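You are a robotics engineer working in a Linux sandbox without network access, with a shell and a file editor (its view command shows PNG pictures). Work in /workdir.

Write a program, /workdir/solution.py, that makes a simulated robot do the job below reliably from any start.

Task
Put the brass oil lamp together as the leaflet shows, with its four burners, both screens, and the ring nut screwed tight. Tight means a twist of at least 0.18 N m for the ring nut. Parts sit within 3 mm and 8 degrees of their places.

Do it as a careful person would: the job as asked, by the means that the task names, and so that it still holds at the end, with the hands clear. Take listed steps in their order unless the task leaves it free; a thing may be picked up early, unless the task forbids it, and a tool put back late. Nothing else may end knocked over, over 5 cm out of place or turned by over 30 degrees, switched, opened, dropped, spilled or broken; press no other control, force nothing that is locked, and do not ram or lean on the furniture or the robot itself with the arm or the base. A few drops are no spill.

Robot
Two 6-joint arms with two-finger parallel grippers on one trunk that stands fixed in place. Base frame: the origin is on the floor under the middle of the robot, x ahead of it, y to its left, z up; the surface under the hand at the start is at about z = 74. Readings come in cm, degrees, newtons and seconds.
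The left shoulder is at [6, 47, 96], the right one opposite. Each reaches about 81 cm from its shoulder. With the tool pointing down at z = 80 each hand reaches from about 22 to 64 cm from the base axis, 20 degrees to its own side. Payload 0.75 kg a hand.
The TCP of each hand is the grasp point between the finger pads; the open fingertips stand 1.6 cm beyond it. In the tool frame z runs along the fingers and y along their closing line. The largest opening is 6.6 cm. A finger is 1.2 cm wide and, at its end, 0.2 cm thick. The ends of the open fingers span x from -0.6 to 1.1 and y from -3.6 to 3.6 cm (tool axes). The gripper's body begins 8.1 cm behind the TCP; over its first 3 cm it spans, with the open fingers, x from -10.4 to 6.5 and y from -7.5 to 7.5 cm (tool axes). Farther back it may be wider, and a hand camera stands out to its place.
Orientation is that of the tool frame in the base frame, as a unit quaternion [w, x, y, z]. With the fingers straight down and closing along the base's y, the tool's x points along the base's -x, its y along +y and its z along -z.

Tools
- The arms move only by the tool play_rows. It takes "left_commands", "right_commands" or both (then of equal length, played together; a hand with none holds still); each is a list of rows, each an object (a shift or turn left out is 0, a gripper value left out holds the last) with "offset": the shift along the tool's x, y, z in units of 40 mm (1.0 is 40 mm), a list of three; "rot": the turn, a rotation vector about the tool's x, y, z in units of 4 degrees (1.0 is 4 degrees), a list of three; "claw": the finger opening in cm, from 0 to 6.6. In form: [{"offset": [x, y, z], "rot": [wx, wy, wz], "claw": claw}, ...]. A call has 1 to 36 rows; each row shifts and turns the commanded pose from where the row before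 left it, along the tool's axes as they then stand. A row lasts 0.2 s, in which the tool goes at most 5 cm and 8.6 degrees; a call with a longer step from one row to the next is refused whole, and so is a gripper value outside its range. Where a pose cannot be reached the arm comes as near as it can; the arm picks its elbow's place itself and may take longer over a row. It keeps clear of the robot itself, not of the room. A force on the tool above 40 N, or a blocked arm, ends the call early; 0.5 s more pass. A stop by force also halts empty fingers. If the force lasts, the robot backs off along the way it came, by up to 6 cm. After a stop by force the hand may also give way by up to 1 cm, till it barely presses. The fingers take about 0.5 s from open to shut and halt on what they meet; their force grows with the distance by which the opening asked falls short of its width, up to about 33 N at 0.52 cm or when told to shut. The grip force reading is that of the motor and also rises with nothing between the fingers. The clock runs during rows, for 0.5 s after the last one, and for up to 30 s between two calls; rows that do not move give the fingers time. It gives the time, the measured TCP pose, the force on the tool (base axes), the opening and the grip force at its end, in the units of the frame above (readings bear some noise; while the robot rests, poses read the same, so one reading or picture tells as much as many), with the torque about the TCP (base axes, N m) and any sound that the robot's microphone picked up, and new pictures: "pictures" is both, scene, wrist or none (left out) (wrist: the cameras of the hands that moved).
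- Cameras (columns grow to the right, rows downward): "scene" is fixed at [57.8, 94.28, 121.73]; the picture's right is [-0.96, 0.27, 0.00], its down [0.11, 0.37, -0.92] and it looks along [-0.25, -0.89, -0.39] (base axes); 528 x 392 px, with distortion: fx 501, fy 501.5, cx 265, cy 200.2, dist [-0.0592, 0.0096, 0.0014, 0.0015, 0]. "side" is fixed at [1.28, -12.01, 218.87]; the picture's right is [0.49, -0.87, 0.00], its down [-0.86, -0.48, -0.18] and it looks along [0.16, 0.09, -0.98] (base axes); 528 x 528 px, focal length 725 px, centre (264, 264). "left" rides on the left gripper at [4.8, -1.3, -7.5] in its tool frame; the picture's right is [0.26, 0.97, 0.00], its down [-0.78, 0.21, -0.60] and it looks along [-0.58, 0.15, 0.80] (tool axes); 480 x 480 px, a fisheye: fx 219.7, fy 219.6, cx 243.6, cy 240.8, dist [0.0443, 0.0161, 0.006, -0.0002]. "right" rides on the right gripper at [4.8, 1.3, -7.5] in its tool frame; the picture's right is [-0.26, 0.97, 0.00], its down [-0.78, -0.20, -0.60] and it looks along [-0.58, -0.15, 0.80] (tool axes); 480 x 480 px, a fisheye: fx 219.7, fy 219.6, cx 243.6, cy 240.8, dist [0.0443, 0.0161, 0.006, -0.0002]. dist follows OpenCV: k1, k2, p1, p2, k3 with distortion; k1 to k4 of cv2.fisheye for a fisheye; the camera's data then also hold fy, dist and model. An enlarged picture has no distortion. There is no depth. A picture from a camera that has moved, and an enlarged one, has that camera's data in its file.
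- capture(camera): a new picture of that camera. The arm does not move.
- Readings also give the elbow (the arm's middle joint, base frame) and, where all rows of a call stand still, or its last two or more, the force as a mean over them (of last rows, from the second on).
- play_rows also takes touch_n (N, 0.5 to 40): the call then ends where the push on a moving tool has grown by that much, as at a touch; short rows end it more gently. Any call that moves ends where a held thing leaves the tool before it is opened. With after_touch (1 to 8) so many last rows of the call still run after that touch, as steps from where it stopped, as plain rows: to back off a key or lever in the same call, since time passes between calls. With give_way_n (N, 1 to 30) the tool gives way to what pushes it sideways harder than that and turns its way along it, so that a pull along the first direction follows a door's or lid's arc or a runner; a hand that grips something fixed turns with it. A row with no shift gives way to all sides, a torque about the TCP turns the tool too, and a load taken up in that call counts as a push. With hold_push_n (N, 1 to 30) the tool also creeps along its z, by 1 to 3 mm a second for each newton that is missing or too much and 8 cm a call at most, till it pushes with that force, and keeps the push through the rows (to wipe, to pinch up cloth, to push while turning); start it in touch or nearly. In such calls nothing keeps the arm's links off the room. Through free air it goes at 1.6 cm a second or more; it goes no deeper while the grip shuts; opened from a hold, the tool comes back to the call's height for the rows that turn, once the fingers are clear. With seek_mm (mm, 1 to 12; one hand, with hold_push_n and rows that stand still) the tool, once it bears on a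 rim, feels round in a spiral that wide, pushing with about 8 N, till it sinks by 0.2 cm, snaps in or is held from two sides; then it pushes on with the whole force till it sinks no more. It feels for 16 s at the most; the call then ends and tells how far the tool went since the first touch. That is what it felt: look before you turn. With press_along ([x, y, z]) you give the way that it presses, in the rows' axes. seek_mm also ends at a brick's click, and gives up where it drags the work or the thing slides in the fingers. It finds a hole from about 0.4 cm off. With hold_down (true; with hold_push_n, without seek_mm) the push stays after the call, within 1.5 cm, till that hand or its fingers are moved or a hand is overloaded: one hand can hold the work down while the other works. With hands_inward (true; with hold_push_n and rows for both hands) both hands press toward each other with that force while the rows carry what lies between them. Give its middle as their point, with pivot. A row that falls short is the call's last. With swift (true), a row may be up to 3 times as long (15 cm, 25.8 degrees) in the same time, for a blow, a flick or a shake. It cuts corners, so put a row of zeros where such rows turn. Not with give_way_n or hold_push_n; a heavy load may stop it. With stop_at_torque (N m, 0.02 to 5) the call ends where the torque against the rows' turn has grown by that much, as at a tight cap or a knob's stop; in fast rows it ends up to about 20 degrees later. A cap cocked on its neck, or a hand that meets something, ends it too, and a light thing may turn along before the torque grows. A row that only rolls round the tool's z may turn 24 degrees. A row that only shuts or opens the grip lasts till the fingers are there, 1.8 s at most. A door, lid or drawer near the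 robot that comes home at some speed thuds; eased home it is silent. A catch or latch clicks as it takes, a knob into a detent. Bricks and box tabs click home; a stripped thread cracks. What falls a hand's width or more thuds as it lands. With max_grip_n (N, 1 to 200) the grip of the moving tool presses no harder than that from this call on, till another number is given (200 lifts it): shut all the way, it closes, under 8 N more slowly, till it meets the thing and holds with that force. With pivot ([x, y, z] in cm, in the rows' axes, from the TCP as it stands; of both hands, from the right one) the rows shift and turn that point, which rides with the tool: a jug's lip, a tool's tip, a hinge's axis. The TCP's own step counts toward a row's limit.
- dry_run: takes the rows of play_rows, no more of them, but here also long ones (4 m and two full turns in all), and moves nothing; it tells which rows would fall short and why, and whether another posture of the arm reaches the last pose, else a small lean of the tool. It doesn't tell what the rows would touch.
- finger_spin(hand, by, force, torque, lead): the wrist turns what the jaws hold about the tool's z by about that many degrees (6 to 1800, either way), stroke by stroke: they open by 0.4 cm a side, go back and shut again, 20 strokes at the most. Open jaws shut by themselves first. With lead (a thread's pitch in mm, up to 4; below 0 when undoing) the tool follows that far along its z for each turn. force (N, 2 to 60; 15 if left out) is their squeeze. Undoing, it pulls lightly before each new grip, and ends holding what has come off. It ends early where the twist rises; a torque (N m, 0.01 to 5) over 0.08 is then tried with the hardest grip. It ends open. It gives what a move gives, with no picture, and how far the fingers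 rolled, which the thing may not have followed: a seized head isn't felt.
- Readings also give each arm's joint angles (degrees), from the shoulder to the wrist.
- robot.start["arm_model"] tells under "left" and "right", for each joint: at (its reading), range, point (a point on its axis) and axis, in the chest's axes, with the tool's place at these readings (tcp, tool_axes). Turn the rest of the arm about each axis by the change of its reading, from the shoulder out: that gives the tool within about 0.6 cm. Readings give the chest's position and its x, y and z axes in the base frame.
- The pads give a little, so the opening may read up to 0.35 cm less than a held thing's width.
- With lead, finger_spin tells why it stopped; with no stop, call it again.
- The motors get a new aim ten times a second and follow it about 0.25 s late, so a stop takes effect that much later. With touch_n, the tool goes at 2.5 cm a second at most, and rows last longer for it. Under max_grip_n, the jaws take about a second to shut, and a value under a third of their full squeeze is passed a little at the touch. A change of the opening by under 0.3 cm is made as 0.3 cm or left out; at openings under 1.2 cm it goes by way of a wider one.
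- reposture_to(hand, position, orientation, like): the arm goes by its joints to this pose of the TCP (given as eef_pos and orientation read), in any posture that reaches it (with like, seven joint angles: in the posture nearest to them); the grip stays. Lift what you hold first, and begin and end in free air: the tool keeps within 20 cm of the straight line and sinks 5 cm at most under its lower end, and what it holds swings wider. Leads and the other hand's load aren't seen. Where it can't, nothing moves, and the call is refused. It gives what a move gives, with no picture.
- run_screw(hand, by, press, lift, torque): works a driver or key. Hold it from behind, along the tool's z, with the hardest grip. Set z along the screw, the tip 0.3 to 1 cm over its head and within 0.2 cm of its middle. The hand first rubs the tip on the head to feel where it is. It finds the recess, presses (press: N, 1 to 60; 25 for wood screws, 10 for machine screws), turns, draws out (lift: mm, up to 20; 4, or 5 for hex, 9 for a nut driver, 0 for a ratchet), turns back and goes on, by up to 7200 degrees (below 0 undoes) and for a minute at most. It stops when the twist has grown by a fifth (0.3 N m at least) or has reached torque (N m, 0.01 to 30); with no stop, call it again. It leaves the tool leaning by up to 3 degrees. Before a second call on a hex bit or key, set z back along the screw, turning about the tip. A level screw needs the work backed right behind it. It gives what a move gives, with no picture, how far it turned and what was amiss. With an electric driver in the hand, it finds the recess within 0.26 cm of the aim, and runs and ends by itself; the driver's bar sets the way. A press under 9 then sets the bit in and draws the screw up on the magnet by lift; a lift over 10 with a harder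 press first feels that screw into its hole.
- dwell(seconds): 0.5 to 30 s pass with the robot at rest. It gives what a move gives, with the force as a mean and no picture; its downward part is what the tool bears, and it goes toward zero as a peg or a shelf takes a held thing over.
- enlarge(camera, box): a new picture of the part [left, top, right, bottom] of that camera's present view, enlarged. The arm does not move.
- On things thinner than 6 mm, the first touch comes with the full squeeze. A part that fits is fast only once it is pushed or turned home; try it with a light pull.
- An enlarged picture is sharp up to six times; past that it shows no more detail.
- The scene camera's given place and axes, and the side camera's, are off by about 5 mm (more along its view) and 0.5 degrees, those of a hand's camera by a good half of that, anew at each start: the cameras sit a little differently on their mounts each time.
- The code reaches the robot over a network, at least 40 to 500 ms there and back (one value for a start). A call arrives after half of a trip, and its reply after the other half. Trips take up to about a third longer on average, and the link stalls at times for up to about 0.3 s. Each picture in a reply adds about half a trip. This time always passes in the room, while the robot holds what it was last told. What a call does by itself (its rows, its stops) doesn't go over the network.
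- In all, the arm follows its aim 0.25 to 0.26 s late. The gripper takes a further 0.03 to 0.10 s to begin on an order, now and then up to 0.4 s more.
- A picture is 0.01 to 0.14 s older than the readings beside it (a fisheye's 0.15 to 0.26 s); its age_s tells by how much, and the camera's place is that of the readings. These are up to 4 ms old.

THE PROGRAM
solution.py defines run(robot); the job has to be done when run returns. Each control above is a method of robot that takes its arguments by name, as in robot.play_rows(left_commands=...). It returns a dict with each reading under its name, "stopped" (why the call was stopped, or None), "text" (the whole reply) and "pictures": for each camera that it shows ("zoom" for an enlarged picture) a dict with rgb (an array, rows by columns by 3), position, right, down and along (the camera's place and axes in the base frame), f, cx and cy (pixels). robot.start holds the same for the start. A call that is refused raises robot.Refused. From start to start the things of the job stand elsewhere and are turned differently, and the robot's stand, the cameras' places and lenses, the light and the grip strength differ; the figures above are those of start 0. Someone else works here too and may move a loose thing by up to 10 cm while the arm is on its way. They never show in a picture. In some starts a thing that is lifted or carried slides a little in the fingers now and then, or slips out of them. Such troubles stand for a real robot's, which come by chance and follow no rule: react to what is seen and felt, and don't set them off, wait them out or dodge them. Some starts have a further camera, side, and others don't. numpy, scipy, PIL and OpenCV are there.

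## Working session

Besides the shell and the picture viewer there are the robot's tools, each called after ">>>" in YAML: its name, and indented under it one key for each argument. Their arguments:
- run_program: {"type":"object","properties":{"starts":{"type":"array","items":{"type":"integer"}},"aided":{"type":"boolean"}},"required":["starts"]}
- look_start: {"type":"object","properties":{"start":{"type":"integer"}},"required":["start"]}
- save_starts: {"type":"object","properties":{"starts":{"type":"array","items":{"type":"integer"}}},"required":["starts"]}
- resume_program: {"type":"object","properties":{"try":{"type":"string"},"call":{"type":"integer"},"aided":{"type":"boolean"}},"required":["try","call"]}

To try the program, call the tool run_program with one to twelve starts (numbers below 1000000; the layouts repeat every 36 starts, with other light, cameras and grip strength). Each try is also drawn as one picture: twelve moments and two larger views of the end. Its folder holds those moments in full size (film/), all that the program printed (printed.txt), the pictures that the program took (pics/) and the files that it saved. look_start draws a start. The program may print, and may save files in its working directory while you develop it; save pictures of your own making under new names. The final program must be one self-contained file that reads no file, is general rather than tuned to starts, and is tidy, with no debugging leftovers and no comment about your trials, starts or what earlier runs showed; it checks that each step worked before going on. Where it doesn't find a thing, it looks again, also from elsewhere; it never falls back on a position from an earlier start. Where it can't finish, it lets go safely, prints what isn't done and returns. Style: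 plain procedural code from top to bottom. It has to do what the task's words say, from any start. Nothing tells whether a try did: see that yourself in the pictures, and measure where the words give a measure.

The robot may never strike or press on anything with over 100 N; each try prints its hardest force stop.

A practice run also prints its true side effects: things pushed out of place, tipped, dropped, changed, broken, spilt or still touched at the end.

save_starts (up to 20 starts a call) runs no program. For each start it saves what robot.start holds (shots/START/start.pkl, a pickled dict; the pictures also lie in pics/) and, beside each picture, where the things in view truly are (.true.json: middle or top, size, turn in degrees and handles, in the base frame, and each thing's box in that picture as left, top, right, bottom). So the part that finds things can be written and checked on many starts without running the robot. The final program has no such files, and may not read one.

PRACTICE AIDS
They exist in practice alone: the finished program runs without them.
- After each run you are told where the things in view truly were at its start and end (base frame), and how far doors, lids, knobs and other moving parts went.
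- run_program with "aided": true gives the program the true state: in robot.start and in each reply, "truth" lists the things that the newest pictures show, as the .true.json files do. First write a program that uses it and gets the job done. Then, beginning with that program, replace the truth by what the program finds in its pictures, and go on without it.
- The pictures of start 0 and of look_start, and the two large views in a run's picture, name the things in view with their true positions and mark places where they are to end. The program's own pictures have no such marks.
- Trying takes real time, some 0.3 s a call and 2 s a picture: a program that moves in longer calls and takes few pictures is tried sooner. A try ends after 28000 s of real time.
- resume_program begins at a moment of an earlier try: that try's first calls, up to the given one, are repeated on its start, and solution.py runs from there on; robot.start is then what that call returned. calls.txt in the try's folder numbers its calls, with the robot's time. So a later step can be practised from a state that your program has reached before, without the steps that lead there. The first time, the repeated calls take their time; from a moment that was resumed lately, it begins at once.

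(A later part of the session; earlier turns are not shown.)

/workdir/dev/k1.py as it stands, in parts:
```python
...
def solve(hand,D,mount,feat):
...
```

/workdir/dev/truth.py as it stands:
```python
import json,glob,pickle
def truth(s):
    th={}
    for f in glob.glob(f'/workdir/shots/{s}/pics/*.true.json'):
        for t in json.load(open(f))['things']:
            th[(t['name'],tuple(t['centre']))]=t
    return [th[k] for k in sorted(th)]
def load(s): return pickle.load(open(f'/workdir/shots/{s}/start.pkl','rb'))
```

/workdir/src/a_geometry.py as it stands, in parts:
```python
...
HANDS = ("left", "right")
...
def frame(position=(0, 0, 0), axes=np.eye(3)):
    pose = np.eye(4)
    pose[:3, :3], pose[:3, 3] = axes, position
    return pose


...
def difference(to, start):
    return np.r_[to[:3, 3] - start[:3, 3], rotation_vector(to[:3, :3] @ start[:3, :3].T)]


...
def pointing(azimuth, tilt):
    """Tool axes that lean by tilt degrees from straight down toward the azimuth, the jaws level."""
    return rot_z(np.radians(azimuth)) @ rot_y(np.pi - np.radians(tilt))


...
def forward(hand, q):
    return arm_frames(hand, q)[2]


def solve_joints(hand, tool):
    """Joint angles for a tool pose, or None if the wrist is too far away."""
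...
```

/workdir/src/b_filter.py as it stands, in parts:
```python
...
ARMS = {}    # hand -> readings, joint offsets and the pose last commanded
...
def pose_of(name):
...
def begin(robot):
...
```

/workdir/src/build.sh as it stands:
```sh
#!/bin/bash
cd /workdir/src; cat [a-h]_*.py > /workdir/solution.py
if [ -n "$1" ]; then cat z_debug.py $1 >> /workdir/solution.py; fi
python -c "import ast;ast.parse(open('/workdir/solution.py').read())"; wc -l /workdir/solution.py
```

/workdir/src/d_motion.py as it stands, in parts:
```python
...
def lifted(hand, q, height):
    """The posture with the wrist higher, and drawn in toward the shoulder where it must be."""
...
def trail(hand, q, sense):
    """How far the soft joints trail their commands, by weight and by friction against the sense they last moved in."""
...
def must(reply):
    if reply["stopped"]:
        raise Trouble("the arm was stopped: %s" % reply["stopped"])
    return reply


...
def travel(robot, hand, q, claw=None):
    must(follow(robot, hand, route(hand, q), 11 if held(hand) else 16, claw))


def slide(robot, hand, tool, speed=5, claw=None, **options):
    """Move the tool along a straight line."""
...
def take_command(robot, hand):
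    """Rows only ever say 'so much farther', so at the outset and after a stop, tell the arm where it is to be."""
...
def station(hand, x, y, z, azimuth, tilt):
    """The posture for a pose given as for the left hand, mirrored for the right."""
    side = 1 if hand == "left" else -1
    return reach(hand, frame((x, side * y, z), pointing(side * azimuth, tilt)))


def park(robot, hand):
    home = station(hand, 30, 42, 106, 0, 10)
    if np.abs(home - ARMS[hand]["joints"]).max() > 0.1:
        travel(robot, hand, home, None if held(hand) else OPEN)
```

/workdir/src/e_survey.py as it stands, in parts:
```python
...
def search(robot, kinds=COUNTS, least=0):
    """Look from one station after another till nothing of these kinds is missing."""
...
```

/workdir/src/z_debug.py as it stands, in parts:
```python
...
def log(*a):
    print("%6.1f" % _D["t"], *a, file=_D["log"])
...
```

```bash
cd /workdir; cat src/z_debug.py src/x_run.py src/x_fr.py; cat dev/replay.py dev/lib.py dev/ctx.sh dev/s3.py; ls runs
```

```text
# ======================================================== development aids (not part of the final program)
import time as _time, pickle as _pickle, traceback as _tb
np.set_printoptions(precision=2, suppress=True, linewidth=200)
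_D = {"n": 0, "log": open("log.txt", "w", buffering=1), "t": 0.0, "truth": {}, "pics": 0, "cpu": _time.process_time(), "fits": []}
def log(*a):
    print("%6.1f" % _D["t"], *a, file=_D["log"])
_note = note
def note(reply):
    _D["t"] = reply["t"]; _D["reply"] = reply
    if reply.get("stopped"): log("STOPPED", reply["stopped"])
    for w in ("thud", "click", "crack", "sound", "heard"):
        for l in reply["text"].split("\n"):
            if w in l.lower(): log("SOUND", l[:200])
    return _note(reply)
_KEY = {"lamp foot": "foot", "baluster stem": "stem", "drip dish": "dish", "oil font": "font", "copper lid": "lid", "screen bracket": "bracket",
        "ball spacer": "spacer", "ring nut": "nut", "wick burner": "burner", "green screen": "screen", "burner holder": "holder", "leaflet": "leaflet"}
def _truth(name, truth):
    c = apply(pose_of(name), SHAPES[kind(name)]["middle"])
    ts = [t for t in truth or [] if _KEY.get(t["name"]) == kind(name)]
    if not ts: return ""
    t = min(ts, key=lambda t: length(np.array(t["centre"]) - c))
    return "true %s yaw %s tilt %s err %s" % (t["centre"], t["yaw"], t["tilt"], c - t["centre"])
class _Spy:
    def __init__(self, robot): self.r = robot; self.start = robot.start; self.Refused = robot.Refused
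    def __getattr__(self, k):
        def call(**kw):
            r = getattr(self.r, k)(**kw); _D["calls"] = _D.get("calls", 0) + 1
            if k in ("capture", "enlarge"):
                _D["pics"] += 1; _D["truth"] = r.get("truth")
                for p in r["pictures"].values(): p["id"] = _D["pics"]; p["truth"] = r.get("truth")
            return r
        return call
_fit = fit
def fit(picture, name):
    r = _fit(picture, name); _D["n"] += 1
    im = picture["rgb"][..., ::-1].copy()
    if r is not None:
        for u in r["places"]: cv2.circle(im, tuple(np.round(u * 16).astype(int).tolist()), 12, (255, 0, 255) if sound(r) else (255, 255, 0), -1, cv2.LINE_AA, 4)
        r["name"] = name; r["truth"] = picture.get("truth")
    txt = "none" if r is None else "e%.2f f%.2f s%.1f n%d%s" % (r["edges"], r["filled"], r["surprise"], len(r["places"]), "" if sound(r) else " BAD")
    cv2.putText(im, txt, (4, 470), 0, .55, (0, 255, 255), 1)
    cv2.imwrite("f%03d_%s.jpg" % (_D["n"], name.replace(" ", "")), im, [1, 88])
    log("  fit f%03d pic %d %s %s: %s" % (_D["n"], picture.get("id", 0), picture["hand"], name, txt))
    if _D.get("keep") and r is not None and sound(r) and name not in HANDS:
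        _D["fits"].append((name, {k: picture[k] for k in ("id", "f", "cx", "cy", "hand")}, inverse(pose_of("camera " + picture["hand"])) @ pose_of(name), r["information"], r["pull"], ARMS[picture["hand"]]["joints"].copy()))
    return r
_believe = believe
def believe(r):
    n = r.get("name", ""); n = n if n in NODES and kind(n) in SHAPES else None
    a = pose_of(n) if n else None
    _believe(r)
    if n: d = difference(pose_of(n), a); log("     -> %s at %s moved %s %s" % (n, pose_of(n)[:3, 3], d[:3], np.degrees(d[3:])), _truth(n, r["truth"]))
def report(truth=None):
    for h in HANDS:
        sd = np.sqrt(np.diag(COVARIANCE))
        log(h, "offsets", np.degrees(ARMS[h]["offsets"]), "sd", np.degrees(sd[NODES["joints " + h]["index"]]), "mount", NODES["camera " + h]["pose"][:3, 3], sd[NODES["camera " + h]["index"]][:3], "lag", np.degrees(ARMS[h]["lag"]).round(2).tolist())
    for n in things():
        M = pose_of(n); log(n, M[:3, 3], "yaw %.1f tilt %.1f" % (np.degrees(np.arctan2(M[1, 0], M[0, 0])), np.degrees(np.arccos(min(1, M[2, 2])))), "LOST" * (n in LOST), _truth(n, truth))
def all_truth(robot):
    return [t for c in ("side", "scene") if c in robot.start["pictures"] for t in robot.capture(camera=c).get("truth") or []]
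def save_state(tag):
    _pickle.dump((NODES, {h: {k: v for k, v in a.items()} for h, a in ARMS.items()}, COVARIANCE, LOST, _D.get("calls", 0), DONE), open("state_%s.pkl" % tag, "wb"))
    log("STATE", tag, "call", _D.get("calls", 0))
def load_state(path):
    n, a, c, l, calls, done = _pickle.load(open(path, "rb")); DONE.update(done)
    NODES.update(n); ARMS.update(a); COVARIANCE[:] = c; LOST.update(l); _D["calls"] = calls
_jaws = jaws
def jaws(robot, hand, width, **k):
    r = _jaws(robot, hand, width, **k); log("  jaws", hand, width, "->", r[hand + "_gripper_width"], r[hand + "_gripper_force"], r[hand + "_wrist_force"]); return r
_follow = follow
def follow(robot, hand, path, speed, claw=None, free=True, **k):
    r = _follow(robot, hand, path, speed, claw, free, **k); T = pose_of(hand); d = difference(T, tool_at(hand, path[-1]))
    log("  move", hand, "call", _D.get("calls", 0), T[:3, 3], "az %.0f tilt %.0f" % (heading(T[:3, 2]), angle_between(T[:3, 2], np.array([0, 0, -1.0]))), "miss", d[:3], "%.1f" % np.degrees(length(d[3:])), "F", r[hand + "_wrist_force"], "w", r[hand + "_gripper_width"]); return r
def _traced(fn):
    def wrapped(*a, **k):
        log(">", fn.__name__, *[x for x in a if isinstance(x, (str, int, float))])
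        try: return fn(*a, **k)
        except Trouble as e: log("<", fn.__name__, "TROUBLE", e); raise
    return wrapped
for _n in ("scan", "move", "screw", "watch", "insert", "set_down", "let_go", "search", "grasp", "slide_foot", "find_again", "free_hand", "inspect", "confirm", "lose", "take_command", "check_lamp"):
    if _n in globals(): globals()[_n] = _traced(globals()[_n])
_off_goal = off_goal
def off_goal(name, target):
    o = _off_goal(name, target); log("  off", name, o[:3], np.degrees(o[3:])); return o
_stroke = stroke
def stroke(robot, hand):
    o = difference(pose_of(hand), on_ring(hand)); r = _stroke(robot, hand)
    log("  stroke: hand off", o[:3], "nut above home %.2f" % (NODES["nut"]["pose"][2, 3] - NUT_HOME), r); return r
_roll = roll
def roll(robot, hand, degrees, *a, **k):
    r = _roll(robot, hand, degrees, *a, **k)
    if degrees > 0: log("  roll %.0f" % degrees, r[hand + "_torque"], r[hand + "_gripper_width"])
    return r
_lamp_site = lamp_site
def lamp_site():
    r = _lamp_site(); log("site", r, "foot", pose_of("foot")[:3, 3]); return r
_work_on = work_on
def work_on(robot, name):
    _D["step"] = _D.get("step", 0) + 1
    if name != "survey": save_state("%02d%s" % (_D["step"], name.replace(" ", "")))
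    log("== work_on", name, "cpu %.0f" % (_time.process_time() - _D["cpu"]))
    try: _work_on(robot, name)
    except Trouble as e: log("== TROUBLE", e); raise
    if name == "survey": report(robot.start.get("truth"))
_run = run
def run(robot):
    robot = _Spy(robot)
    try: _run(robot)
    except Exception: print(_tb.format_exc()[-700:]); log(_tb.format_exc())
    report(all_truth(robot))
    print("t", _D["t"], "pics", _D["pics"], "cpu %.0f" % (_time.process_time() - _D["cpu"]))
REC = []
_send = send
def send(robot, hand, aims, claw=None, **o):
    q0 = ARMS[hand]["joints"].copy(); c0 = solve_joints(hand, ARMS[hand]["command"])
    r = _send(robot, hand, aims, claw, **o)
    REC.append(dict(hand=hand, t=r["t"], q0=q0, c0=c0, aims=np.array([solve_joints(hand, a) for a in aims]), q=ARMS[hand]["joints"].copy(), sense=ARMS[hand]["sense"].copy(), F=r[hand + "_wrist_force"], T=r[hand + "_torque"], stopped=r["stopped"]))
    return r
_f2 = follow
def follow(robot, hand, path, speed, claw=None, free=True, **k):
    r = _f2(robot, hand, path, speed, claw, free, **k); REC[-1]["target"] = path[-1]; return r
def run(robot):
    begin(robot); rng = np.random.default_rng(1)
    for hand in HANDS:
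        tool = pose_of(hand)
        must(follow(robot, hand, [lifted(hand, ARMS[hand]["joints"], h) for h in np.linspace(0, max(0, 106 - tool[2, 3]), 6)], 16))
        park(robot, hand); take_command(robot, hand)
    for hand in HANDS:
        for st in [(36, 13, 109, -10, 15), (50, 33, 109, -105, 25), (40, 0, 108, -45, 45), (35, 40, 108, 0, 10), (50, 45, 108, 40, 30)]:
            q = station(hand, *st); travel(robot, hand, q); T = forward(hand, q)
            for dz in (2.5, 4.5, 5.1, 5.5, 4.5, 5.1, 5.5, 4.5, 5.1, 5.5):
                slide(robot, hand, frame(T[:3, 3] + np.r_[rng.normal(0, .04, 2), -dz], T[:3, :3]))
                robot.dwell(seconds=1.0) if dz > 5.3 else None
        park(robot, hand)
    _pickle.dump(REC, open("rec.pkl", "wb"))
from lib import *
import glob
class Fake:
    """Plays back the pictures of a run; an enlargement is the recorded one, from the same place, that lies nearest."""
    def __init__(s,run):
        s.pics=[]; n=int(run.split('start')[1]); s.start=load(n)
        for f in sorted(glob.glob(f'/workdir/runs/{run}/pics/*.json'),key=lambda f:int(os.path.basename(f).split('_')[0])):
            if 'true' in f or os.path.basename(f).startswith('000'): continue
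            d=json.load(open(f)); d['file']=f[:-4]+'png'; s.pics.append(d)
        s.mount={h:inverse(read_tool(s.start,h))@camera_pose(s.start['pictures'][h]) for h in HANDS}; s.r=dict(s.start)
    def pic(s,i):
        d=dict(s.pics[i-1]); d['rgb']=cv2.imread(d['file'])[...,::-1].copy(); return d
    def goto(s,i,hand):
        p=s.pic(i); T=camera_pose(p)@inverse(s.mount[hand]); x,y,z,w=Rotation.from_matrix(T[:3,:3]).as_quat()
        s.r[hand+'_eef_pos']=T[:3,3]; s.r[hand+'_orientation']=[w,x,y,z]; note(s.r); return prepared(p,hand)
import glob,sys,os
sys.path.insert(0,'/workdir/dev')
exec(''.join(open(f).read() for f in sorted(glob.glob('/workdir/src/[a-h]_*.py'))))
import pickle,json
from truth import truth,load
np.set_printoptions(precision=2,suppress=True,linewidth=200)
KEY={"lamp foot": "foot", "baluster stem": "stem", "drip dish": "dish", "oil font": "font", "copper lid": "lid", "screen bracket": "bracket",
        "ball spacer": "spacer", "ring nut": "nut", "wick burner": "burner", "green screen": "screen", "burner holder": "holder", "leaflet": "leaflet"}
def true_pose(t):
    k=KEY[t['name']]; R=rot_z(np.radians(t['yaw']+(45 if k=='font' else 90 if k=='leaflet' else 0)))@rot_x(np.radians(t['tilt']))
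    M=frame(np.array(t['centre'])-R@SHAPES[k]['middle'],R)
    if t['tilt']==0 and abs(M[2,3]-74)<.15: M[2,3]=74
    return M
#!/bin/bash
# ctx.sh run pattern nth before after
f=/workdir/runs/$1/log.txt; n=$(grep -n "$2" $f | sed -n "${3:-1}p" | cut -d: -f1)
sed -n "$((n-${4:-20})),$((n+${5:-0}))p" $f | cut -c1-${W:-150}
from replay import *
import pickle,sys
run='022_start6'
n,a,c,l,calls,done=pickle.load(open(f'../runs/{run}/state_19spacer.pkl','rb'))
NODES.update(n);ARMS.update(a);COVARIANCE[:]=c
F=Fake(run)
for hh in HANDS:
    T=forward(hh,ARMS[hh]['joints']); x,y,z,w=Rotation.from_matrix(T[:3,:3]).as_quat(); F.r[hh+'_eef_pos']=T[:3,3];F.r[hh+'_orientation']=[w,x,y,z]
F.r['right_gripper_width']=2.69
F.goto(327,'right'); pl=F.goto(328,'left'); pr=prepared(F.pic(327),'right')
put('spacer','right',frame((37.92,6.82,96.79)),spread(.1,.1,.1,1,1,0))
for k in range(3):
  for p in (pr,pl):
    for nm in ('foot','spacer'):
        r=fit(p,nm); print(p['hand'],nm,None if r is None else (round(r['edges'],2),round(r['filled'],2),round(r['surprise'],1)),end=' ')
        tw,a,b,cen,pose,start=r['DBG']
        print(tw,a,b,end=' ')
        if sound(r): believe(r)
        print('   ',pose_of('spacer')[:3,3])
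ims=[]
for p in (pr,pl):
    im=p['rgb'][...,::-1].copy()
    for nm,dz,col in (('foot',0,(0,255,0)),('bracket',0,(255,255,0)),('spacer',0,(0,255,0)),('spacer',-.3,(255,0,255))):
        S=inverse(pose_of('camera '+p['hand']))@raised(pose_of(nm),dz)
        loc,_,_=outline(p,SHAPES[nm],S,'brass',in_view(p,[nm]))
        for u in pixels(p,apply(S,loc)): im[int(round(u[1])),int(round(u[0]))]=col
    ims.append(cv2.resize(im,None,fx=2,fy=2,interpolation=cv2.INTER_NEAREST))
    print(pose_of('camera '+p['hand'])[:3,3],p['f'])
cv2.imwrite('g.png',np.hstack(ims))
003_start4
004_start4
005_start1
006_start1
006_start3
006_start5
007_start5
008_start11
008_start13
008_start2
008_start7
009_start0
009_start7
010_start0
010_start7
011_start0
011_start1
012_start0
012_start1
013_start0
013_start1
013_start2
014_start0
014_start1
015_start0
015_start1
015_start2
015_start3
016_start1
016_start2
016_start8
017_start3
018_start3
019_start3
020_start3
021_start3
022_start0
022_start1
022_start2
022_start4
022_start5
022_start6
022_start7
022_start8
023_start0
023_start11
023_start13
023_start2
023_start6
023_start8
```

```bash
cd /workdir/dev; cat > fr1.py <<'E'
from lib import *
def held(h): return None
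for s in (0,2,6,8,11,13):
    R=pickle.load(open(f'../runs/023_start{s}/rec.pkl','rb'))
    for hand in HANDS:
        rs=[r for r in R if r['hand']==hand and 'target' in r][2:]
        print(s,hand,len(rs))
        out=[]
        for j in range(6):
            X=[];Y=[]
            for r in rs:
                q=r['q']; e=np.degrees(r['aims'][-1]-q)[j]
                mv=(r['q']-r['q0'])[j]
                if abs(mv)<0.002: continue
                g=np.degrees(trail(hand,q,0))[j]; f=np.degrees(trail(hand,q,1))[j]-g
                X.append([1,g,np.sign(mv)*f]);Y.append(e)
            X=np.array(X);Y=np.array(Y)
            w=np.linalg.solve(X.T@X+np.diag([1e-3,.05,1e-3]),X.T@Y+np.array([0,.05,0]))
            out.append('j%d b%.2f g%.2f f%.2f r%.2f'%(j,*w,np.std(Y-X@w)))
        print('   ',' | '.join(out))
E
python fr1.py
```

```text
0 left 56
    j0 b0.09 g1.00 f0.68 r0.14 | j1 b-0.30 g0.78 f1.00 r0.13 | j2 b0.32 g1.68 f1.25 r0.23 | j3 b-0.08 g1.25 f-0.09 r0.20 | j4 b0.05 g1.68 f0.63 r0.25 | j5 b0.10 g1.00 f2.19 r0.29
0 right 56
    j0 b-0.05 g1.00 f1.16 r0.11 | j1 b-0.20 g0.87 f0.95 r0.14 | j2 b-0.19 g0.47 f1.04 r0.22 | j3 b0.01 g0.95 f0.75 r0.17 | j4 b0.00 g1.30 f1.29 r0.23 | j5 b-0.08 g1.00 f2.46 r0.20
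2 left 56
    j0 b-0.03 g1.00 f0.74 r0.09 | j1 b-0.27 g0.71 f0.89 r0.12 | j2 b-0.07 g0.74 f1.26 r0.18 | j3 b-0.01 g0.83 f0.33 r0.15 | j4 b-0.07 g1.63 f1.09 r0.19 | j5 b-0.05 g1.00 f0.94 r0.23
2 right 56
    j0 b0.03 g1.00 f0.98 r0.09 | j1 b-0.45 g0.64 f1.02 r0.11 | j2 b0.24 g1.24 f1.21 r0.22 | j3 b-0.04 g1.17 f0.51 r0.18 | j4 b-0.16 g0.61 f0.66 r0.25 | j5 b0.08 g1.00 f1.62 r0.22
6 left 56
    j0 b0.09 g1.00 f1.28 r0.13 | j1 b-0.14 g0.88 f1.04 r0.14 | j2 b-0.77 g-0.79 f1.11 r0.28 | j3 b-0.03 g1.03 f-0.30 r0.19 | j4 b0.01 g1.73 f1.18 r0.28 | j5 b0.06 g1.00 f0.00 r0.21
6 right 56
    j0 b0.01 g1.00 f0.72 r0.12 | j1 b-0.08 g0.89 f1.02 r0.13 | j2 b0.46 g1.88 f1.10 r0.20 | j3 b-0.03 g1.10 f1.18 r0.21 | j4 b-0.19 g1.24 f0.42 r0.24 | j5 b0.04 g1.00 f3.70 r0.26
8 left 56
    j0 b0.04 g1.00 f1.48 r0.16 | j1 b-0.42 g0.69 f0.90 r0.18 | j2 b-0.14 g0.25 f1.02 r0.26 | j3 b0.02 g1.10 f-0.04 r0.20 | j4 b-0.05 g1.76 f0.89 r0.25 | j5 b0.01 g1.00 f1.07 r0.26
8 right 56
    j0 b0.07 g1.00 f1.35 r0.09 | j1 b-0.36 g0.72 f1.05 r0.12 | j2 b0.58 g2.37 f0.92 r0.22 | j3 b0.00 g1.02 f-0.13 r0.24 | j4 b0.00 g-0.39 f0.95 r0.22 | j5 b0.01 g1.00 f1.95 r0.20
11 left 56
    j0 b-0.03 g1.00 f0.91 r0.18 | j1 b-0.34 g0.79 f0.95 r0.33 | j2 b-0.31 g-0.00 f1.02 r0.24 | j3 b0.07 g1.23 f1.25 r0.24 | j4 b-0.01 g0.83 f1.01 r0.20 | j5 b-0.05 g1.00 f2.56 r0.30
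11 right 56
    j0 b0.04 g1.00 f0.56 r0.14 | j1 b-0.22 g0.78 f0.91 r0.17 | j2 b-0.45 g0.16 f1.11 r0.26 | j3 b-0.04 g0.92 f0.76 r0.23 | j4 b0.08 g1.14 f1.00 r0.25 | j5 b0.05 g1.00 f1.65 r0.31
13 left 56
    j0 b-0.02 g1.00 f0.34 r0.11 | j1 b-0.42 g0.63 f0.94 r0.11 | j2 b0.23 g1.54 f1.30 r0.24 | j3 b0.01 g1.27 f0.52 r0.21 | j4 b-0.02 g1.25 f1.00 r0.23 | j5 b-0.07 g1.00 f0.94 r0.23
13 right 56
    j0 b-0.04 g1.00 f1.26 r0.07 | j1 b-0.29 g0.86 f0.98 r0.13 | j2 b0.22 g1.35 f1.00 r0.25 | j3 b0.00 g0.86 f0.19 r0.16 | j4 b0.04 g0.55 f1.15 r0.22 | j5 b0.04 g1.00 f1.53 r0.20
```

```bash
cd /workdir/dev; cat > fr2.py <<'E'
from lib import *
import sys
def held(h): return None
s=int(sys.argv[1]); hand=sys.argv[2]
R=pickle.load(open(f'../runs/023_start{s}/rec.pkl','rb'))
rs=[r for r in R if r['hand']==hand and 'target' in r][2:]
for r in rs[:34]:
    d=np.degrees
    miss=difference(forward(hand,r['q']),forward(hand,r['target']))
    print('want',d(r['target']-r['q0'])[:5].round(1),'cmd-q',d(r['aims'][-1]-r['q'])[:5],'q-tgt',d(r['q']-r['target'])[:5],miss[:3])
E
python fr2.py 8 left
```

```text
want [-39.5  39.6 -45.8   8.1   5.7] cmd-q [-0.27 -0.03 -1.09  0.17  0.32] q-tgt [ 0.17 -0.11  0.29  0.01 -0.15] [ 0.07  0.13 -0.07]
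want [-0.1 -0.4  5.2  0.1 -4.8] cmd-q [-0.24 -2.12 -0.05  0.21 -0.14] q-tgt [ 0.02 -0.06 -0.11 -0.04 -0.03] [ 0.03 -0.02  0.11]
want [-0.1  0.1  3.8  0.2 -3.7] cmd-q [-0.01 -0.09 -0.27  0.05  0.12] q-tgt [-0.22  0.05  0.2   0.15 -0.27] [-0.07 -0.11 -0.13]
want [ 0.3 -0.1  1.  -0.1 -0.9] cmd-q [ 0.13 -1.98  0.16  0.18 -0.28] q-tgt [-0.01  0.14 -0.38 -0.26  0.33] [-0.05 -0.09  0.08]
want [-0.  -0.2  1.2  0.3 -1.1] cmd-q [ 0.   -2.03 -0.23  0.07  0.05] q-tgt [ 0.05 -0.22  0.29  0.14 -0.26] [0.03 0.09 0.03]
want [-0.   0.2 -2.2 -0.2  2.1] cmd-q [-0.02 -0.07 -1.12  0.07  0.54] q-tgt [ 0.02  0.02  0.14 -0.02 -0.19] [ 0.02 -0.01 -0.09]
want [-0.  -0.   1.   0.1 -0.9] cmd-q [-0.11 -0.56  0.08  0.2  -0.2 ] q-tgt [ 0.06  0.11 -0.3  -0.1   0.26] [ 0.03 -0.01  0.06]
want [-0.1 -0.1  1.   0.1 -1. ] cmd-q [-0.23 -1.81  0.58  0.3  -0.72] q-tgt [ 0.09  0.06 -0.57 -0.12  0.58] [0.04 0.02 0.24]
want [-0.1 -0.2 -1.2  0.   1.3] cmd-q [-0.19 -2.14 -0.61  0.25 -0.08] q-tgt [-0.02 -0.07 -0.08  0.03  0.19] [-0.03  0.04  0.09]
want [ 0.   0.2  1.1  0.  -1.3] cmd-q [-0.1  -0.37  0.04  0.22 -0.21] q-tgt [-0.07  0.23  0.41  0.03 -0.43] [-0.02 -0.06 -0.39]
want [ 0.  -0.2  0.4  0.  -0.3] cmd-q [ 0.01 -2.17 -0.06  0.21 -0.24] q-tgt [-0.06 -0.09  0.2   0.02 -0.07] [-0.07  0.02 -0.04]
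want [ 45.9  12.1 -26.2 -36.   27.2] cmd-q [ 0.23 -0.53 -0.14 -0.26 -0.3 ] q-tgt [-0.13  0.3  -0.64 -0.02  0.5 ] [-0.   -0.09  0.08]
want [ 0.1 -1.2  6.9  0.5 -5.3] cmd-q [ 0.16 -2.7   0.83 -0.19 -0.6 ] q-tgt [ 0.02  0.1  -0.58  0.1   0.21] [0.11 0.04 0.2 ]
want [ 0.  -0.3  4.7  0.1 -3.7] cmd-q [ 0.14 -1.96 -0.25 -0.13  0.12] q-tgt [ 0.02 -0.7   0.88 -0.03 -0.64] [-0.14  0.02  0.11]
want [-0.2  0.4  0.8  0.1 -0.6] cmd-q [-0.04 -0.02 -0.1  -0.17  0.08] q-tgt [-0.03 -0.12  0.07  0.04 -0.12] [-0.   -0.01  0.05]
want [ 0.1  0.3  0.4 -0.  -0.4] cmd-q [ 0.24  0.07 -0.39 -0.23  0.37] q-tgt [-0.09 -0.13  0.31  0.05 -0.32] [-0.02 -0.05 -0.07]
want [ 0.1  0.2 -2.3 -0.1  2.1] cmd-q [ 0.15 -0.12 -1.02 -0.14  0.36] q-tgt [ 0.06  0.15  0.3  -0.2  -0.06] [-0.04 -0.01 -0.24]
want [-0.1  0.   0.6  0.2 -0.9] cmd-q [-0.19 -0.38  0.13  0.21 -0.47] q-tgt [ 0.15  0.29 -0.56 -0.3   0.76] [-0.02  0.03  0.11]
want [-0.  -0.6  1.7  0.3 -1.5] cmd-q [-0.1  -2.14 -0.13 -0.17  0.07] q-tgt [-0.06 -0.11  0.12  0.29 -0.35] [ 0.07  0.04 -0.02]
want [-0.   0.2 -2.2 -0.4  2.1] cmd-q [-0.1  -0.4  -0.58 -0.24  0.03] q-tgt [-0.01  0.15 -0.17  0.05  0.14] [ 0.02  0.   -0.04]
want [-0.1 -0.3  1.5 -0.  -1.3] cmd-q [-0.28 -2.41  0.31 -0.1  -0.41] q-tgt [ 0.18  0.15 -0.33 -0.13  0.32] [0.05 0.1  0.07]
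want [-0.1 -0.1  1.   0.2 -1. ] cmd-q [-0.15 -2.48  0.5  -0.25 -0.49] q-tgt [-0.08  0.11 -0.28  0.2   0.16] [ 0.03 -0.    0.03]
want [-49.7  -5.4   7.2  36.8 -48.9] cmd-q [-0.42 -2.32 -0.07  0.79 -0.51] q-tgt [ 0.31 -0.19  0.05 -0.63  0.15] [0.08 0.18 0.09]
want [-0.4  0.6  4.2  1.8 -4.6] cmd-q [-0.26 -0.41  0.07  0.42 -0.32] q-tgt [-0.06  0.23 -0.13  0.18 -0.14] [ 0.04 -0.11 -0.09]
want [ 0.1  0.4  3.   0.9 -3.3] cmd-q [ 0.1  -0.56  0.29  0.09 -0.66] q-tgt [-0.13  0.22 -0.26  0.35  0.31] [-0.01 -0.06 -0.08]
want [ 0.2 -0.1  1.2 -0.  -1.4] cmd-q [ 0.18 -1.85  0.47  0.33 -0.76] q-tgt [-0.08  0.05 -0.25 -0.15  0.18] [-0.06 -0.09  0.08]
want [ 0.1  0.1  0.7  0.4 -0.8] cmd-q [ 0.25 -0.38 -0.11 -0.22  0.03] q-tgt [-0.1  -0.15  0.51  0.51 -0.74] [-0.05 -0.03 -0.04]
want [ 0.2 -0.3 -1.8 -1.2  2.4] cmd-q [ 0.2  -2.67 -0.43 -0.17 -0.19] q-tgt [ 0.03  0.11 -0.34  0.01  0.35] [ 0.07 -0.01  0.06]
want [-0.1  0.2  1.   0.4 -1.3] cmd-q [-0.   -0.46  0.26 -0.21 -0.51] q-tgt [-0.05  0.01 -0.1   0.13  0.19] [-0.01  0.    0.03]
want [ 0.1  0.1  0.7  0.1 -0.9] cmd-q [ 0.14 -0.47  0.26  0.21 -0.37] q-tgt [ 0.05  0.01 -0.03 -0.38 -0.09] [-0.01 -0.04  0.01]
want [-0.1 -0.3 -1.4 -0.2  1.8] cmd-q [-0.22 -2.59 -0.61  0.4   0.03] q-tgt [ 0.21 -0.06  0.13 -0.45 -0.17] [ 0.08  0.08 -0.02]
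want [-0.2  0.2  0.8  0.8 -0.9] cmd-q [-0.16 -0.62  0.38  0.07 -0.41] q-tgt [-0.1   0.18 -0.2   0.24  0.09] [ 0.   -0.09 -0.04]
want [-0.  -0.1  0.9  0.1 -0.8] cmd-q [-0.22 -2.42  0.48  0.24 -0.9 ] q-tgt [ 0.04  0.06 -0.15 -0.11  0.52] [ 0.01  0.09 -0.07]
want [ 41.7 -35.5  21.2 -12.3  47.6] cmd-q [ 0.28 -1.43  0.08  0.    0.14] q-tgt [-0.18  0.05  0.11  0.03 -0.13] [ 0.   -0.09 -0.08]
```

```bash
cd /workdir/dev; cat > fr3.py <<'E'
from lib import *
def held(h): return None
d=np.degrees
allr=[];allc=[];lagc=[]
for s in (0,2,6,8,11,13):
    R=pickle.load(open(f'../runs/023_start{s}/rec.pkl','rb'))
    for hand in HANDS:
        rs=[r for r in R if r['hand']==hand and 'target' in r][2:-1]
        for b in range(5):
            blk=rs[b*11:(b+1)*11][1:]
            E=np.array([d(r['aims'][-1]-r['q']-trail(hand,r['q'],r['sense'])) for r in blk])
            C=np.array([difference(forward(hand,r['aims'][-1]-trail(hand,r['q'],r['sense'])),forward(hand,r['q'])) for r in blk]); C[:,3:]=d(C[:,3:])
            M=np.array([difference(forward(hand,r['q']),forward(hand,r['target']))[:3] for r in blk])
            allr.append(E-E.mean(0)); allc.append(C-C.mean(0)); lagc.append(M)
            if hand=='left' and s in (0,8): print(s,b,'mean',E.mean(0),C.mean(0)[:3],'sd',C.std(0),'miss rms',np.sqrt((M**2).mean(0)))
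A=np.concatenate(allr);C=np.concatenate(allc)
print(A.std(0));print(np.corrcoef(A.T));print(C.std(0));print(np.corrcoef(C.T))
print('lag1',[np.mean([ (c[1:,k]*c[:-1,k]).mean() for c in allc])/C[:,k].var() for k in range(6)])
print('miss',np.sqrt((np.concatenate(lagc)**2).mean(0)))
E
python fr3.py
```

```text
0 0 mean [ 0.09  0.07  0.04  0.02  0.15 -0.06] [ 0.03  0.09 -0.08] sd [0.04 0.04 0.13 0.15 0.14 0.13] miss rms [0.05 0.07 0.18]
0 1 mean [ 0.11  0.    0.22 -0.07  0.03  0.21] [-0.05  0.07 -0.1 ] sd [0.05 0.09 0.1  0.06 0.18 0.18] miss rms [0.05 0.08 0.11]
0 2 mean [ 0.13 -0.04  0.07 -0.36 -0.07  0.35] [ 0.03  0.05 -0.02] sd [0.05 0.07 0.11 0.23 0.17 0.09] miss rms [0.05 0.06 0.1 ]
0 3 mean [ 0.05 -0.12  0.1   0.06  0.06 -0.01] [-0.06  0.06  0.  ] sd [0.05 0.05 0.08 0.18 0.22 0.23] miss rms [0.04 0.06 0.06]
0 4 mean [-0.02 -0.09  0.14 -0.01  0.06 -0.13] [-0.08  0.   -0.02] sd [0.05 0.05 0.12 0.12 0.18 0.27] miss rms [0.04 0.07 0.13]
8 0 mean [-0.03  0.02  0.04  0.04  0.04 -0.01] [-0.02  0.01 -0.04] sd [0.04 0.05 0.13 0.11 0.11 0.16] miss rms [0.04 0.06 0.16]
8 1 mean [0.   0.09 0.09 0.02 0.02 0.09] [-0.02  0.01 -0.12] sd [0.05 0.06 0.12 0.13 0.25 0.22] miss rms [0.07 0.04 0.12]
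8 2 mean [-0.01 -0.22  0.33 -0.01 -0.16 -0.03] [-0.07  0.07  0.  ] sd [0.07 0.06 0.08 0.15 0.14 0.12] miss rms [0.04 0.07 0.06]
8 3 mean [ 0.12 -0.29  0.24 -0.04 -0.11  0.04] [-0.08  0.07  0.02] sd [0.04 0.06 0.04 0.13 0.1  0.18] miss rms [0.06 0.05 0.04]
8 4 mean [ 0.02 -0.13  0.18 -0.05 -0.12  0.01] [-0.05  0.01 -0.01] sd [0.02 0.06 0.1  0.08 0.18 0.16] miss rms [0.04 0.08 0.1 ]
[0.09 0.12 0.22 0.17 0.22 0.22]
[[ 1.   -0.08  0.05 -0.51 -0.03  0.48]
 [-0.08  1.   -0.58  0.04  0.51 -0.  ]
 [ 0.05 -0.58  1.    0.   -0.82 -0.06]
 [-0.51  0.04  0.    1.   -0.03 -0.7 ]
 [-0.03  0.51 -0.82 -0.03  1.    0.11]
 [ 0.48 -0.   -0.06 -0.7   0.11  1.  ]]
[0.05 0.05 0.09 0.13 0.15 0.16]
[[ 1.    0.01  0.19 -0.04 -0.27  0.08]
 [ 0.01  1.   -0.02  0.12 -0.    0.29]
 [ 0.19 -0.02  1.   -0.04 -0.4  -0.04]
 [-0.04  0.12 -0.04  1.    0.01  0.1 ]
 [-0.27 -0.   -0.4   0.01  1.   -0.12]
 [ 0.08  0.29 -0.04  0.1  -0.12  1.  ]]
lag1 [np.float64(0.09711832465912404), np.float64(0.22635601976401576), np.float64(-0.02514263870908697), np.float64(0.04449647486911959), np.float64(-0.034326106830338085), np.float64(0.18885871303570437)]
miss [0.06 0.06 0.11]
```

```bash
cd /workdir; for s in 0 1 2 4 5 6 7 8; do python - <<E
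import re,numpy as np
np.set_printoptions(precision=2,suppress=True)
M=[];prev={}
for l in open('runs/022_start$s/log.txt'):
    m=re.search(r'move (\w+) call \d+ \[(.*?)\].*miss \[(.*?)\]',l)
    if m:
        p=np.array(m[2].split(),float);e=np.array(m[3].split(),float)
        if m[1] in prev and np.linalg.norm(p-prev[m[1]])<1.5: M.append(e)
        prev[m[1]]=p
M=np.array(M);print($s,len(M),np.median(abs(M),0)*1.48,np.percentile(abs(M),90,0))
E
done; W=170 dev/ctx.sh 022_start8 "grip on the" 1 40 2
```

```text
0 69 [0.06 0.06 0.1 ] [0.14 0.09 0.18]
1 88 [0.06 0.06 0.09] [0.12 0.11 0.16]
2 112 [0.06 0.04 0.1 ] [0.11 0.1  0.19]
4 79 [0.06 0.04 0.09] [0.14 0.09 0.17]
5 67 [0.06 0.06 0.1 ] [0.1  0.11 0.22]
6 198 [0.07 0.07 0.13] [0.13 0.13 0.36]
7 186 [0.07 0.06 0.12] [0.13 0.1  0.23]
8 103 [0.07 0.06 0.1 ] [0.12 0.14 0.24]
 417.7      -> font at [32.76  5.5  83.5 ] moved [-0.    0.01  0.  ] [0.07 0.05 0.01] true [32.6, 5.5, 85.6] yaw -30.0 tilt 0 err [ 0.16 -0.   -0.  ]
 417.7   fit f224 pic 161 right foot: e0.84 f1.00 s0.5 n38
 417.7      -> foot at [32.72  5.5  74.  ] moved [ 0. -0. -0.] [-0. -0.  0.] true [32.6, 5.5, 84.5] yaw 157.0 tilt 0 err [0.13 0.02 0.05]
 417.7   fit f225 pic 161 right font: e0.73 f0.98 s0.5 n190
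 417.7      -> font at [32.77  5.49 83.51] moved [ 0.01 -0.01  0.01] [-0.01 -0.   -0.  ] true [32.6, 5.5, 85.6] yaw -30.0 tilt 0 err [ 0.17 -0.01  0.01]
 417.7   off font [ 0.04 -0.03  0.03] [ 0.08 -0.07 -0.11]
 417.7 > let_go left font
 419.8   jaws left 5.4 -> 5.34 0.1 [-0.5, 1.0, 1.9]
 421.9   move left call 291 [31.9   6.7  92.45] az -56 tilt 21 miss [-0.02  0.02 -0.01] 0.3 F [6.5, -10.3, -2.5] w 5.34
 421.9 > confirm font
 421.9   fit f226 pic 162 left font: e0.73 f1.00 s0.4 n222
 421.9      -> font at [32.74  5.52 83.51] moved [0.01 0.   0.02] [0.04 0.08 0.03] true [32.6, 5.5, 85.6] yaw -30.0 tilt 0 err [0.15 0.02 0.01]
 421.9   fit f227 pic 163 right font: e0.77 f0.99 s0.6 n247
 421.9      -> font at [32.76  5.51 83.52] moved [ 0.01 -0.01  0.01] [ 0.03 -0.07  0.03] true [32.6, 5.5, 85.6] yaw -30.0 tilt 0 err [0.16 0.01 0.02]
 421.9   off font [ 0.02 -0.01  0.03] [ 0.07  0.01 -0.11]
 421.9 STATE 09burner1 call 293
 421.9 == work_on burner 1 cpu 92
 421.9 > move burner 3
 421.9 > grasp burner 3
 428.5   move right call 294 [ 29.99 -42.1  105.75] az 1 tilt 10 miss [ 0.05 -0.08 -0.24] 0.2 F [6.2, 2.8, 0.6] w 6.59
 433.1   move left call 295 [ 29.3  -14.86  84.01] az -75 tilt 25 miss [-0.13  0.05 -0.18] 0.1 F [-7.7, 17.7, 1.2] w 3.55
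 433.1   fit f228 pic 164 left burner 3: e0.76 f0.84 s0.8 n202
 433.1      -> burner 3 at [ 29.48 -15.01  74.  ] moved [0.03 0.02 0.  ] [ 0.01  0.   -0.  ] true [29.4, -15.0, 75.6] yaw -86.0 tilt 0 err [ 0.09 -0.01  0.  ]
 435.3   move left call 297 [ 29.2  -14.64  81.11] az -75 tilt 24 miss [-0.25  0.27 -0.56] 0.8 F [-5.2, 12.6, 1.1] w 3.55
 436.8   move left call 298 [ 29.5  -15.23  79.94] az -75 tilt 26 miss [ 0.04 -0.33  0.27] 0.6 F [-6.1, 13.6, 2.4] w 3.55
 436.8   fit f229 pic 165 left burner 3: e0.68 f0.75 s0.8 n378
 436.8      -> burner 3 at [ 29.45 -15.    74.  ] moved [-0.03  0.01  0.  ] [ 0.  0. -0.] true [29.4, -15.0, 75.6] yaw -86.0 tilt 0 err [ 0.05 -0.    0.  ]
 438.8   move left call 300 [ 29.44 -14.96  78.33] az -75 tilt 25 miss [ 0.01 -0.06  0.16] 0.2 F [-3.5, 5.9, 3.0] w 3.55
 438.8   fit f230 pic 166 left burner 3: e0.67 f0.78 s0.9 n202
 438.8      -> burner 3 at [ 29.45 -15.02  74.  ] moved [-0.01 -0.01  0.  ] [ 0.  0. -0.] true [29.4, -15.0, 75.6] yaw -86.0 tilt 0 err [ 0.05 -0.02  0.  ]
 440.4   move left call 302 [ 29.48 -14.73  77.41] az -75 tilt 25 miss [ 0.07  0.18 -0.16] 0.5 F [-7.9, 17.1, 2.4] w 3.55
 441.4   move left call 303 [ 29.61 -14.95  77.36] az -75 tilt 25 miss [ 0.19 -0.04  0.14] 0.4 F [1.6, 0.6, 2.5] w 3.55
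 442.7   move left call 304 [ 29.41 -15.03  78.53] az -74 tilt 25 miss [-0.   -0.12  0.36] 0.4 F [5.3, -10.6, -4.8] w 3.55
 444.0   move left call 305 [ 29.27 -14.91  77.58] az -75 tilt 25 miss [-0.15  0.    0.01] 0.3 F [1.8, -3.7, 3.3] w 3.55
 445.0   move left call 306 [ 29.37 -14.82  76.9 ] az -75 tilt 25 miss [-0.05  0.09 -0.32] 0.1 F [2.6, -5.8, 1.3] w 3.55
 446.5   move left call 307 [ 29.5  -15.05  78.65] az -75 tilt 25 miss [ 0.08 -0.14  0.48] 0.5 F [-0.9, 2.9, -4.5] w 3.55
 447.9   move left call 308 [ 29.4  -14.9   77.57] az -75 tilt 25 miss [-0.02  0.01  0.  ] 0.1 F [1.2, -3.7, 3.3] w 3.55
 449.0   move left call 309 [ 29.36 -14.74  76.97] az -75 tilt 25 miss [-0.06  0.16 -0.25] 0.5 F [-7.4, 15.9, 3.1] w 3.55
 450.5   move left call 310 [ 29.52 -15.07  78.52] az -75 tilt 26 miss [ 0.1  -0.16  0.35] 0.6 F [4.7, -12.1, -4.3] w 3.55
 451.7   jaws left 0 -> 0.47 23.6 [-1.3, 4.1, 0.4]
 451.7 < grasp TROUBLE the grip on the burner 3 is amiss
 451.7 < move TROUBLE the grip on the burner 3 is amiss
 451.7 == TROUBLE the grip on the burner 3 is amiss
```

```bash
cd /workdir/src; cat > x_fr.py <<'E'
REC = []
_send = send
def send(robot, hand, aims, claw=None, **o):
    q0 = ARMS[hand]["joints"].copy(); c0 = solve_joints(hand, ARMS[hand]["command"])
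    r = _send(robot, hand, aims, claw, **o)
    REC.append(dict(hand=hand, t=r["t"], q0=q0, c0=c0, aims=np.array([solve_joints(hand, a) for a in aims]), q=ARMS[hand]["joints"].copy(), sense=ARMS[hand]["sense"].copy(), F=r[hand + "_wrist_force"], T=r[hand + "_torque"], stopped=r["stopped"]))
    return r
_f2 = follow
def follow(robot, hand, path, speed, claw=None, free=True, **k):
    r = _f2(robot, hand, path, speed, claw, False, **k); REC[-1]["target"] = path[-1]; REC[-1]["speed"] = speed; return r
def run(robot):
    begin(robot); rng = np.random.default_rng(1)
    for hand in HANDS:
        tool = pose_of(hand)
        must(follow(robot, hand, [lifted(hand, ARMS[hand]["joints"], h) for h in np.linspace(0, max(0, 106 - tool[2, 3]), 6)], 16))
        park(robot, hand); take_command(robot, hand)
    for hand in HANDS[:1]:
        for k, st in enumerate([(30, -15, 100, -70, 25), (36, 10, 100, -40, 15), (33, 0, 102, -55, 45)]):
            q = station(hand, *st); travel(robot, hand, q); T = forward(hand, q)
            for speed in (5, 1.5, 0.6):
                for dz in (0, 0.6, 1.0) * 5:
                    slide(robot, hand, frame(T[:3, 3] + np.r_[rng.normal(0, .04, 2), -dz], T[:3, :3]), speed); REC[-1].update(st=k, dz=dz)
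        park(robot, hand)
    _pickle.dump(REC, open("rec.pkl", "wb"))
E
./build.sh x_fr.py
```

```text
1921 /workdir/solution.py
```

>>> run_program:
  starts: [6,8]
  aided: true

```text
start 6: the program crashed; ended at 12 s after 6 calls; force stops 0; side effects: none; picture: runs/024_start6/film.png
truly, at the start (base frame, cm): lamp foot middle [45.8, 4.6, 84.5], turned 10.0 degrees; baluster stem middle [34.7, 16.6, 76.2], turned 41.0 degrees; drip dish middle [40.0, 34.2, 75.2], turned 166.0 degrees; oil font middle [61.1, 13.8, 76.1], turned -90.0 degrees; wick burner middle [67.1, -22.2, 75.6], turned 53.0 degrees; wick burner middle [28.2, 13.9, 75.6], turned 62.0 degrees; wick burner middle [61.0, -32.3, 75.6], turned -92.0 degrees; wick burner middle [29.6, -6.8, 75.6], turned 131.0 degrees; copper lid middle [60.8, 36.0, 74.9], turned -68.0 degrees; screen bracket middle [61.3, -9.5, 74.7], turned 91.0 degrees; ball spacer middle [49.0, -37.8, 75.4], turned -71.0 degrees; green screen middle [45.7, -12.8, 78.2], turned -74.0 degrees; green screen middle [47.4, -18.6, 78.2], turned -74.0 degrees; ring nut middle [55.8, -8.3, 74.9], turned 122.0 degrees; burner holder middle [40.9, -17.0, 74.8], turned -74.0 degrees
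truly, at the end (base frame, cm): lamp foot middle [45.8, 4.6, 84.5], turned 10.0 degrees; baluster stem middle [34.7, 16.6, 76.2], turned 41.0 degrees; drip dish middle [40.0, 34.2, 75.2], turned 166.0 degrees; oil font middle [61.1, 13.8, 76.1], turned -90.0 degrees; wick burner middle [67.1, -22.2, 75.6], turned 53.0 degrees; wick burner middle [28.2, 13.9, 75.6], turned 62.0 degrees; wick burner middle [61.0, -32.3, 75.6], turned -92.0 degrees; wick burner middle [29.6, -6.8, 75.6], turned 131.0 degrees; copper lid middle [60.8, 36.0, 74.9], turned -68.0 degrees; screen bracket middle [61.3, -9.5, 74.7], turned 91.0 degrees; ball spacer middle [49.0, -37.8, 75.4], turned -71.0 degrees; green screen middle [45.7, -12.8, 78.2], turned -74.0 degrees; green screen middle [47.4, -18.6, 78.2], turned -74.0 degrees; ring nut middle [55.8, -8.3, 74.9], turned 122.0 degrees; burner holder middle [40.9, -17.0, 74.8], turned -74.0 degrees
Traceback (most recent call last):
  File "solution.py", line 1916, in run
    q = station(hand, *st); travel(robot, hand, q); T = forward(hand, q)
  File "solution.py", line 867, in station
    return reach(hand, frame((x, side * y, z), pointing(side * azimuth, tilt)))
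  File "solution.py", line 834, in reach
    raise Trouble("a pose is beyond the %s arm" % hand)
<run_path>.Trouble: a pose is beyond the left arm

start 8: the program crashed; ended at 10 s after 6 calls; force stops 0; side effects: none; picture: runs/024_start8/film.png
truly, at the start (base frame, cm): lamp foot middle [49.3, 9.8, 84.5], turned 157.0 degrees; baluster stem middle [32.4, 16.4, 76.2], turned -145.0 degrees; drip dish middle [36.6, 53.1, 75.2], turned -96.0 degrees; oil font middle [50.1, 28.9, 76.1], turned -20.0 degrees; wick burner middle [27.6, -9.9, 75.6], turned 19.0 degrees; wick burner middle [35.3, 4.1, 75.6], turned 13.0 degrees; wick burner middle [39.9, 20.4, 75.6], turned -110.0 degrees; wick burner middle [27.4, 0.4, 75.6], turned -66.0 degrees; copper lid middle [52.5, 47.5, 74.9], turned -82.0 degrees; screen bracket middle [58.3, -8.6, 74.7], turned -73.0 degrees; ball spacer middle [28.1, -22.1, 75.4], turned -179.0 degrees; green screen middle [48.0, -5.7, 78.2], turned -94.0 degrees; green screen middle [47.5, -11.7, 78.2], turned -94.0 degrees; ring nut middle [40.6, -21.7, 74.9], turned 35.0 degrees; burner holder middle [42.0, -8.1, 74.8], turned -94.0 degrees
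truly, at the end (base frame, cm): lamp foot middle [49.3, 9.8, 84.5], turned 157.0 degrees; baluster stem middle [32.4, 16.4, 76.2], turned -145.0 degrees; drip dish middle [36.6, 53.1, 75.2], turned -96.0 degrees; oil font middle [50.1, 28.9, 76.1], turned -20.0 degrees; wick burner middle [27.6, -9.9, 75.6], turned 19.0 degrees; wick burner middle [35.3, 4.1, 75.6], turned 13.0 degrees; wick burner middle [39.9, 20.4, 75.6], turned -110.0 degrees; wick burner middle [27.4, 0.4, 75.6], turned -66.0 degrees; copper lid middle [52.5, 47.5, 74.9], turned -82.0 degrees; screen bracket middle [58.3, -8.6, 74.7], turned -73.0 degrees; ball spacer middle [28.1, -22.1, 75.4], turned -179.0 degrees; green screen middle [48.0, -5.7, 78.2], turned -94.0 degrees; green screen middle [47.5, -11.7, 78.2], turned -94.0 degrees; ring nut middle [40.6, -21.7, 74.9], turned 35.0 degrees
Traceback (most recent call last):
  File "solution.py", line 1916, in run
    q = station(hand, *st); travel(robot, hand, q); T = forward(hand, q)
  File "solution.py", line 867, in station
    return reach(hand, frame((x, side * y, z), pointing(side * azimuth, tilt)))
  File "solution.py", line 834, in reach
    raise Trouble("a pose is beyond the %s arm" % hand)
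<run_path>.Trouble: a pose is beyond the left arm
```

```bash
cd /workdir/src; sed -i 's/\[(30, -15, 100, -70, 25), (36, 10, 100, -40, 15), (33, 0, 102, -55, 45)\]/[(33, 15, 102, -40, 15), (30, -3, 100, -65, 45), (29.4, -15, 87, -75, 28)]/' x_fr.py; sed -i 's/^        park(robot, hand)$/        travel(robot, hand, station(hand, 30, -3, 100, -65, 45)); park(robot, hand)/' x_fr.py; ./build.sh x_fr.py; cd ../dev; python - <<'E'
from lib import *
for st in [(33, 15, 102, -40, 15), (30, -3, 100, -65, 45), (29.4, -15, 87, -75, 28)]:
    q=solve_joints('left',frame(st[:3],pointing(*st[3:]))); print(None if q is None else np.degrees(q))
E
```

```text
1921 /workdir/solution.py
[-51.22   2.15  96.4    3.14  66.76 -12.09]
[-64.14  13.68  95.    -1.37  26.33   1.84]
[-68.39  52.17  47.48  -3.9   52.58   8.22]
```

>>> run_program:
  starts: [8]
  aided: true

```text
start 8: the program ran to its end; ended at 280 s after 146 calls; force stops 0; side effects: none; picture: runs/025_start8/film.png
truly, at the start (base frame, cm): lamp foot middle [49.3, 9.8, 84.5], turned 157.0 degrees; baluster stem middle [32.4, 16.4, 76.2], turned -145.0 degrees; drip dish middle [36.6, 53.1, 75.2], turned -96.0 degrees; oil font middle [50.1, 28.9, 76.1], turned -20.0 degrees; wick burner middle [27.6, -9.9, 75.6], turned 19.0 degrees; wick burner middle [35.3, 4.1, 75.6], turned 13.0 degrees; wick burner middle [39.9, 20.4, 75.6], turned -110.0 degrees; wick burner middle [27.4, 0.4, 75.6], turned -66.0 degrees; copper lid middle [52.5, 47.5, 74.9], turned -82.0 degrees; screen bracket middle [58.3, -8.6, 74.7], turned -73.0 degrees; ball spacer middle [28.1, -22.1, 75.4], turned -179.0 degrees; green screen middle [48.0, -5.7, 78.2], turned -94.0 degrees; green screen middle [47.5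, -11.7, 78.2], turned -94.0 degrees; ring nut middle [40.6, -21.7, 74.9], turned 35.0 degrees; burner holder middle [42.0, -8.1, 74.8], turned -94.0 degrees
truly, at the end (base frame, cm): lamp foot middle [49.3, 9.8, 84.5], turned 157.0 degrees; baluster stem middle [32.4, 16.4, 76.2], turned -145.0 degrees; drip dish middle [36.6, 53.1, 75.2], turned -96.0 degrees; oil font middle [50.1, 28.9, 76.1], turned -20.0 degrees; wick burner middle [27.6, -9.9, 75.6], turned 19.0 degrees; wick burner middle [35.3, 4.1, 75.6], turned 13.0 degrees; wick burner middle [39.9, 20.4, 75.6], turned -110.0 degrees; wick burner middle [27.4, 0.4, 75.6], turned -66.0 degrees; copper lid middle [52.5, 47.5, 74.9], turned -82.0 degrees; screen bracket middle [58.3, -8.6, 74.7], turned -73.0 degrees; ball spacer middle [28.1, -22.1, 75.4], turned -179.0 degrees; green screen middle [48.0, -5.7, 78.2], turned -94.0 degrees; green screen middle [47.5, -11.7, 78.2], turned -94.0 degrees; ring nut middle [40.6, -21.7, 74.9], turned 35.0 degrees
```

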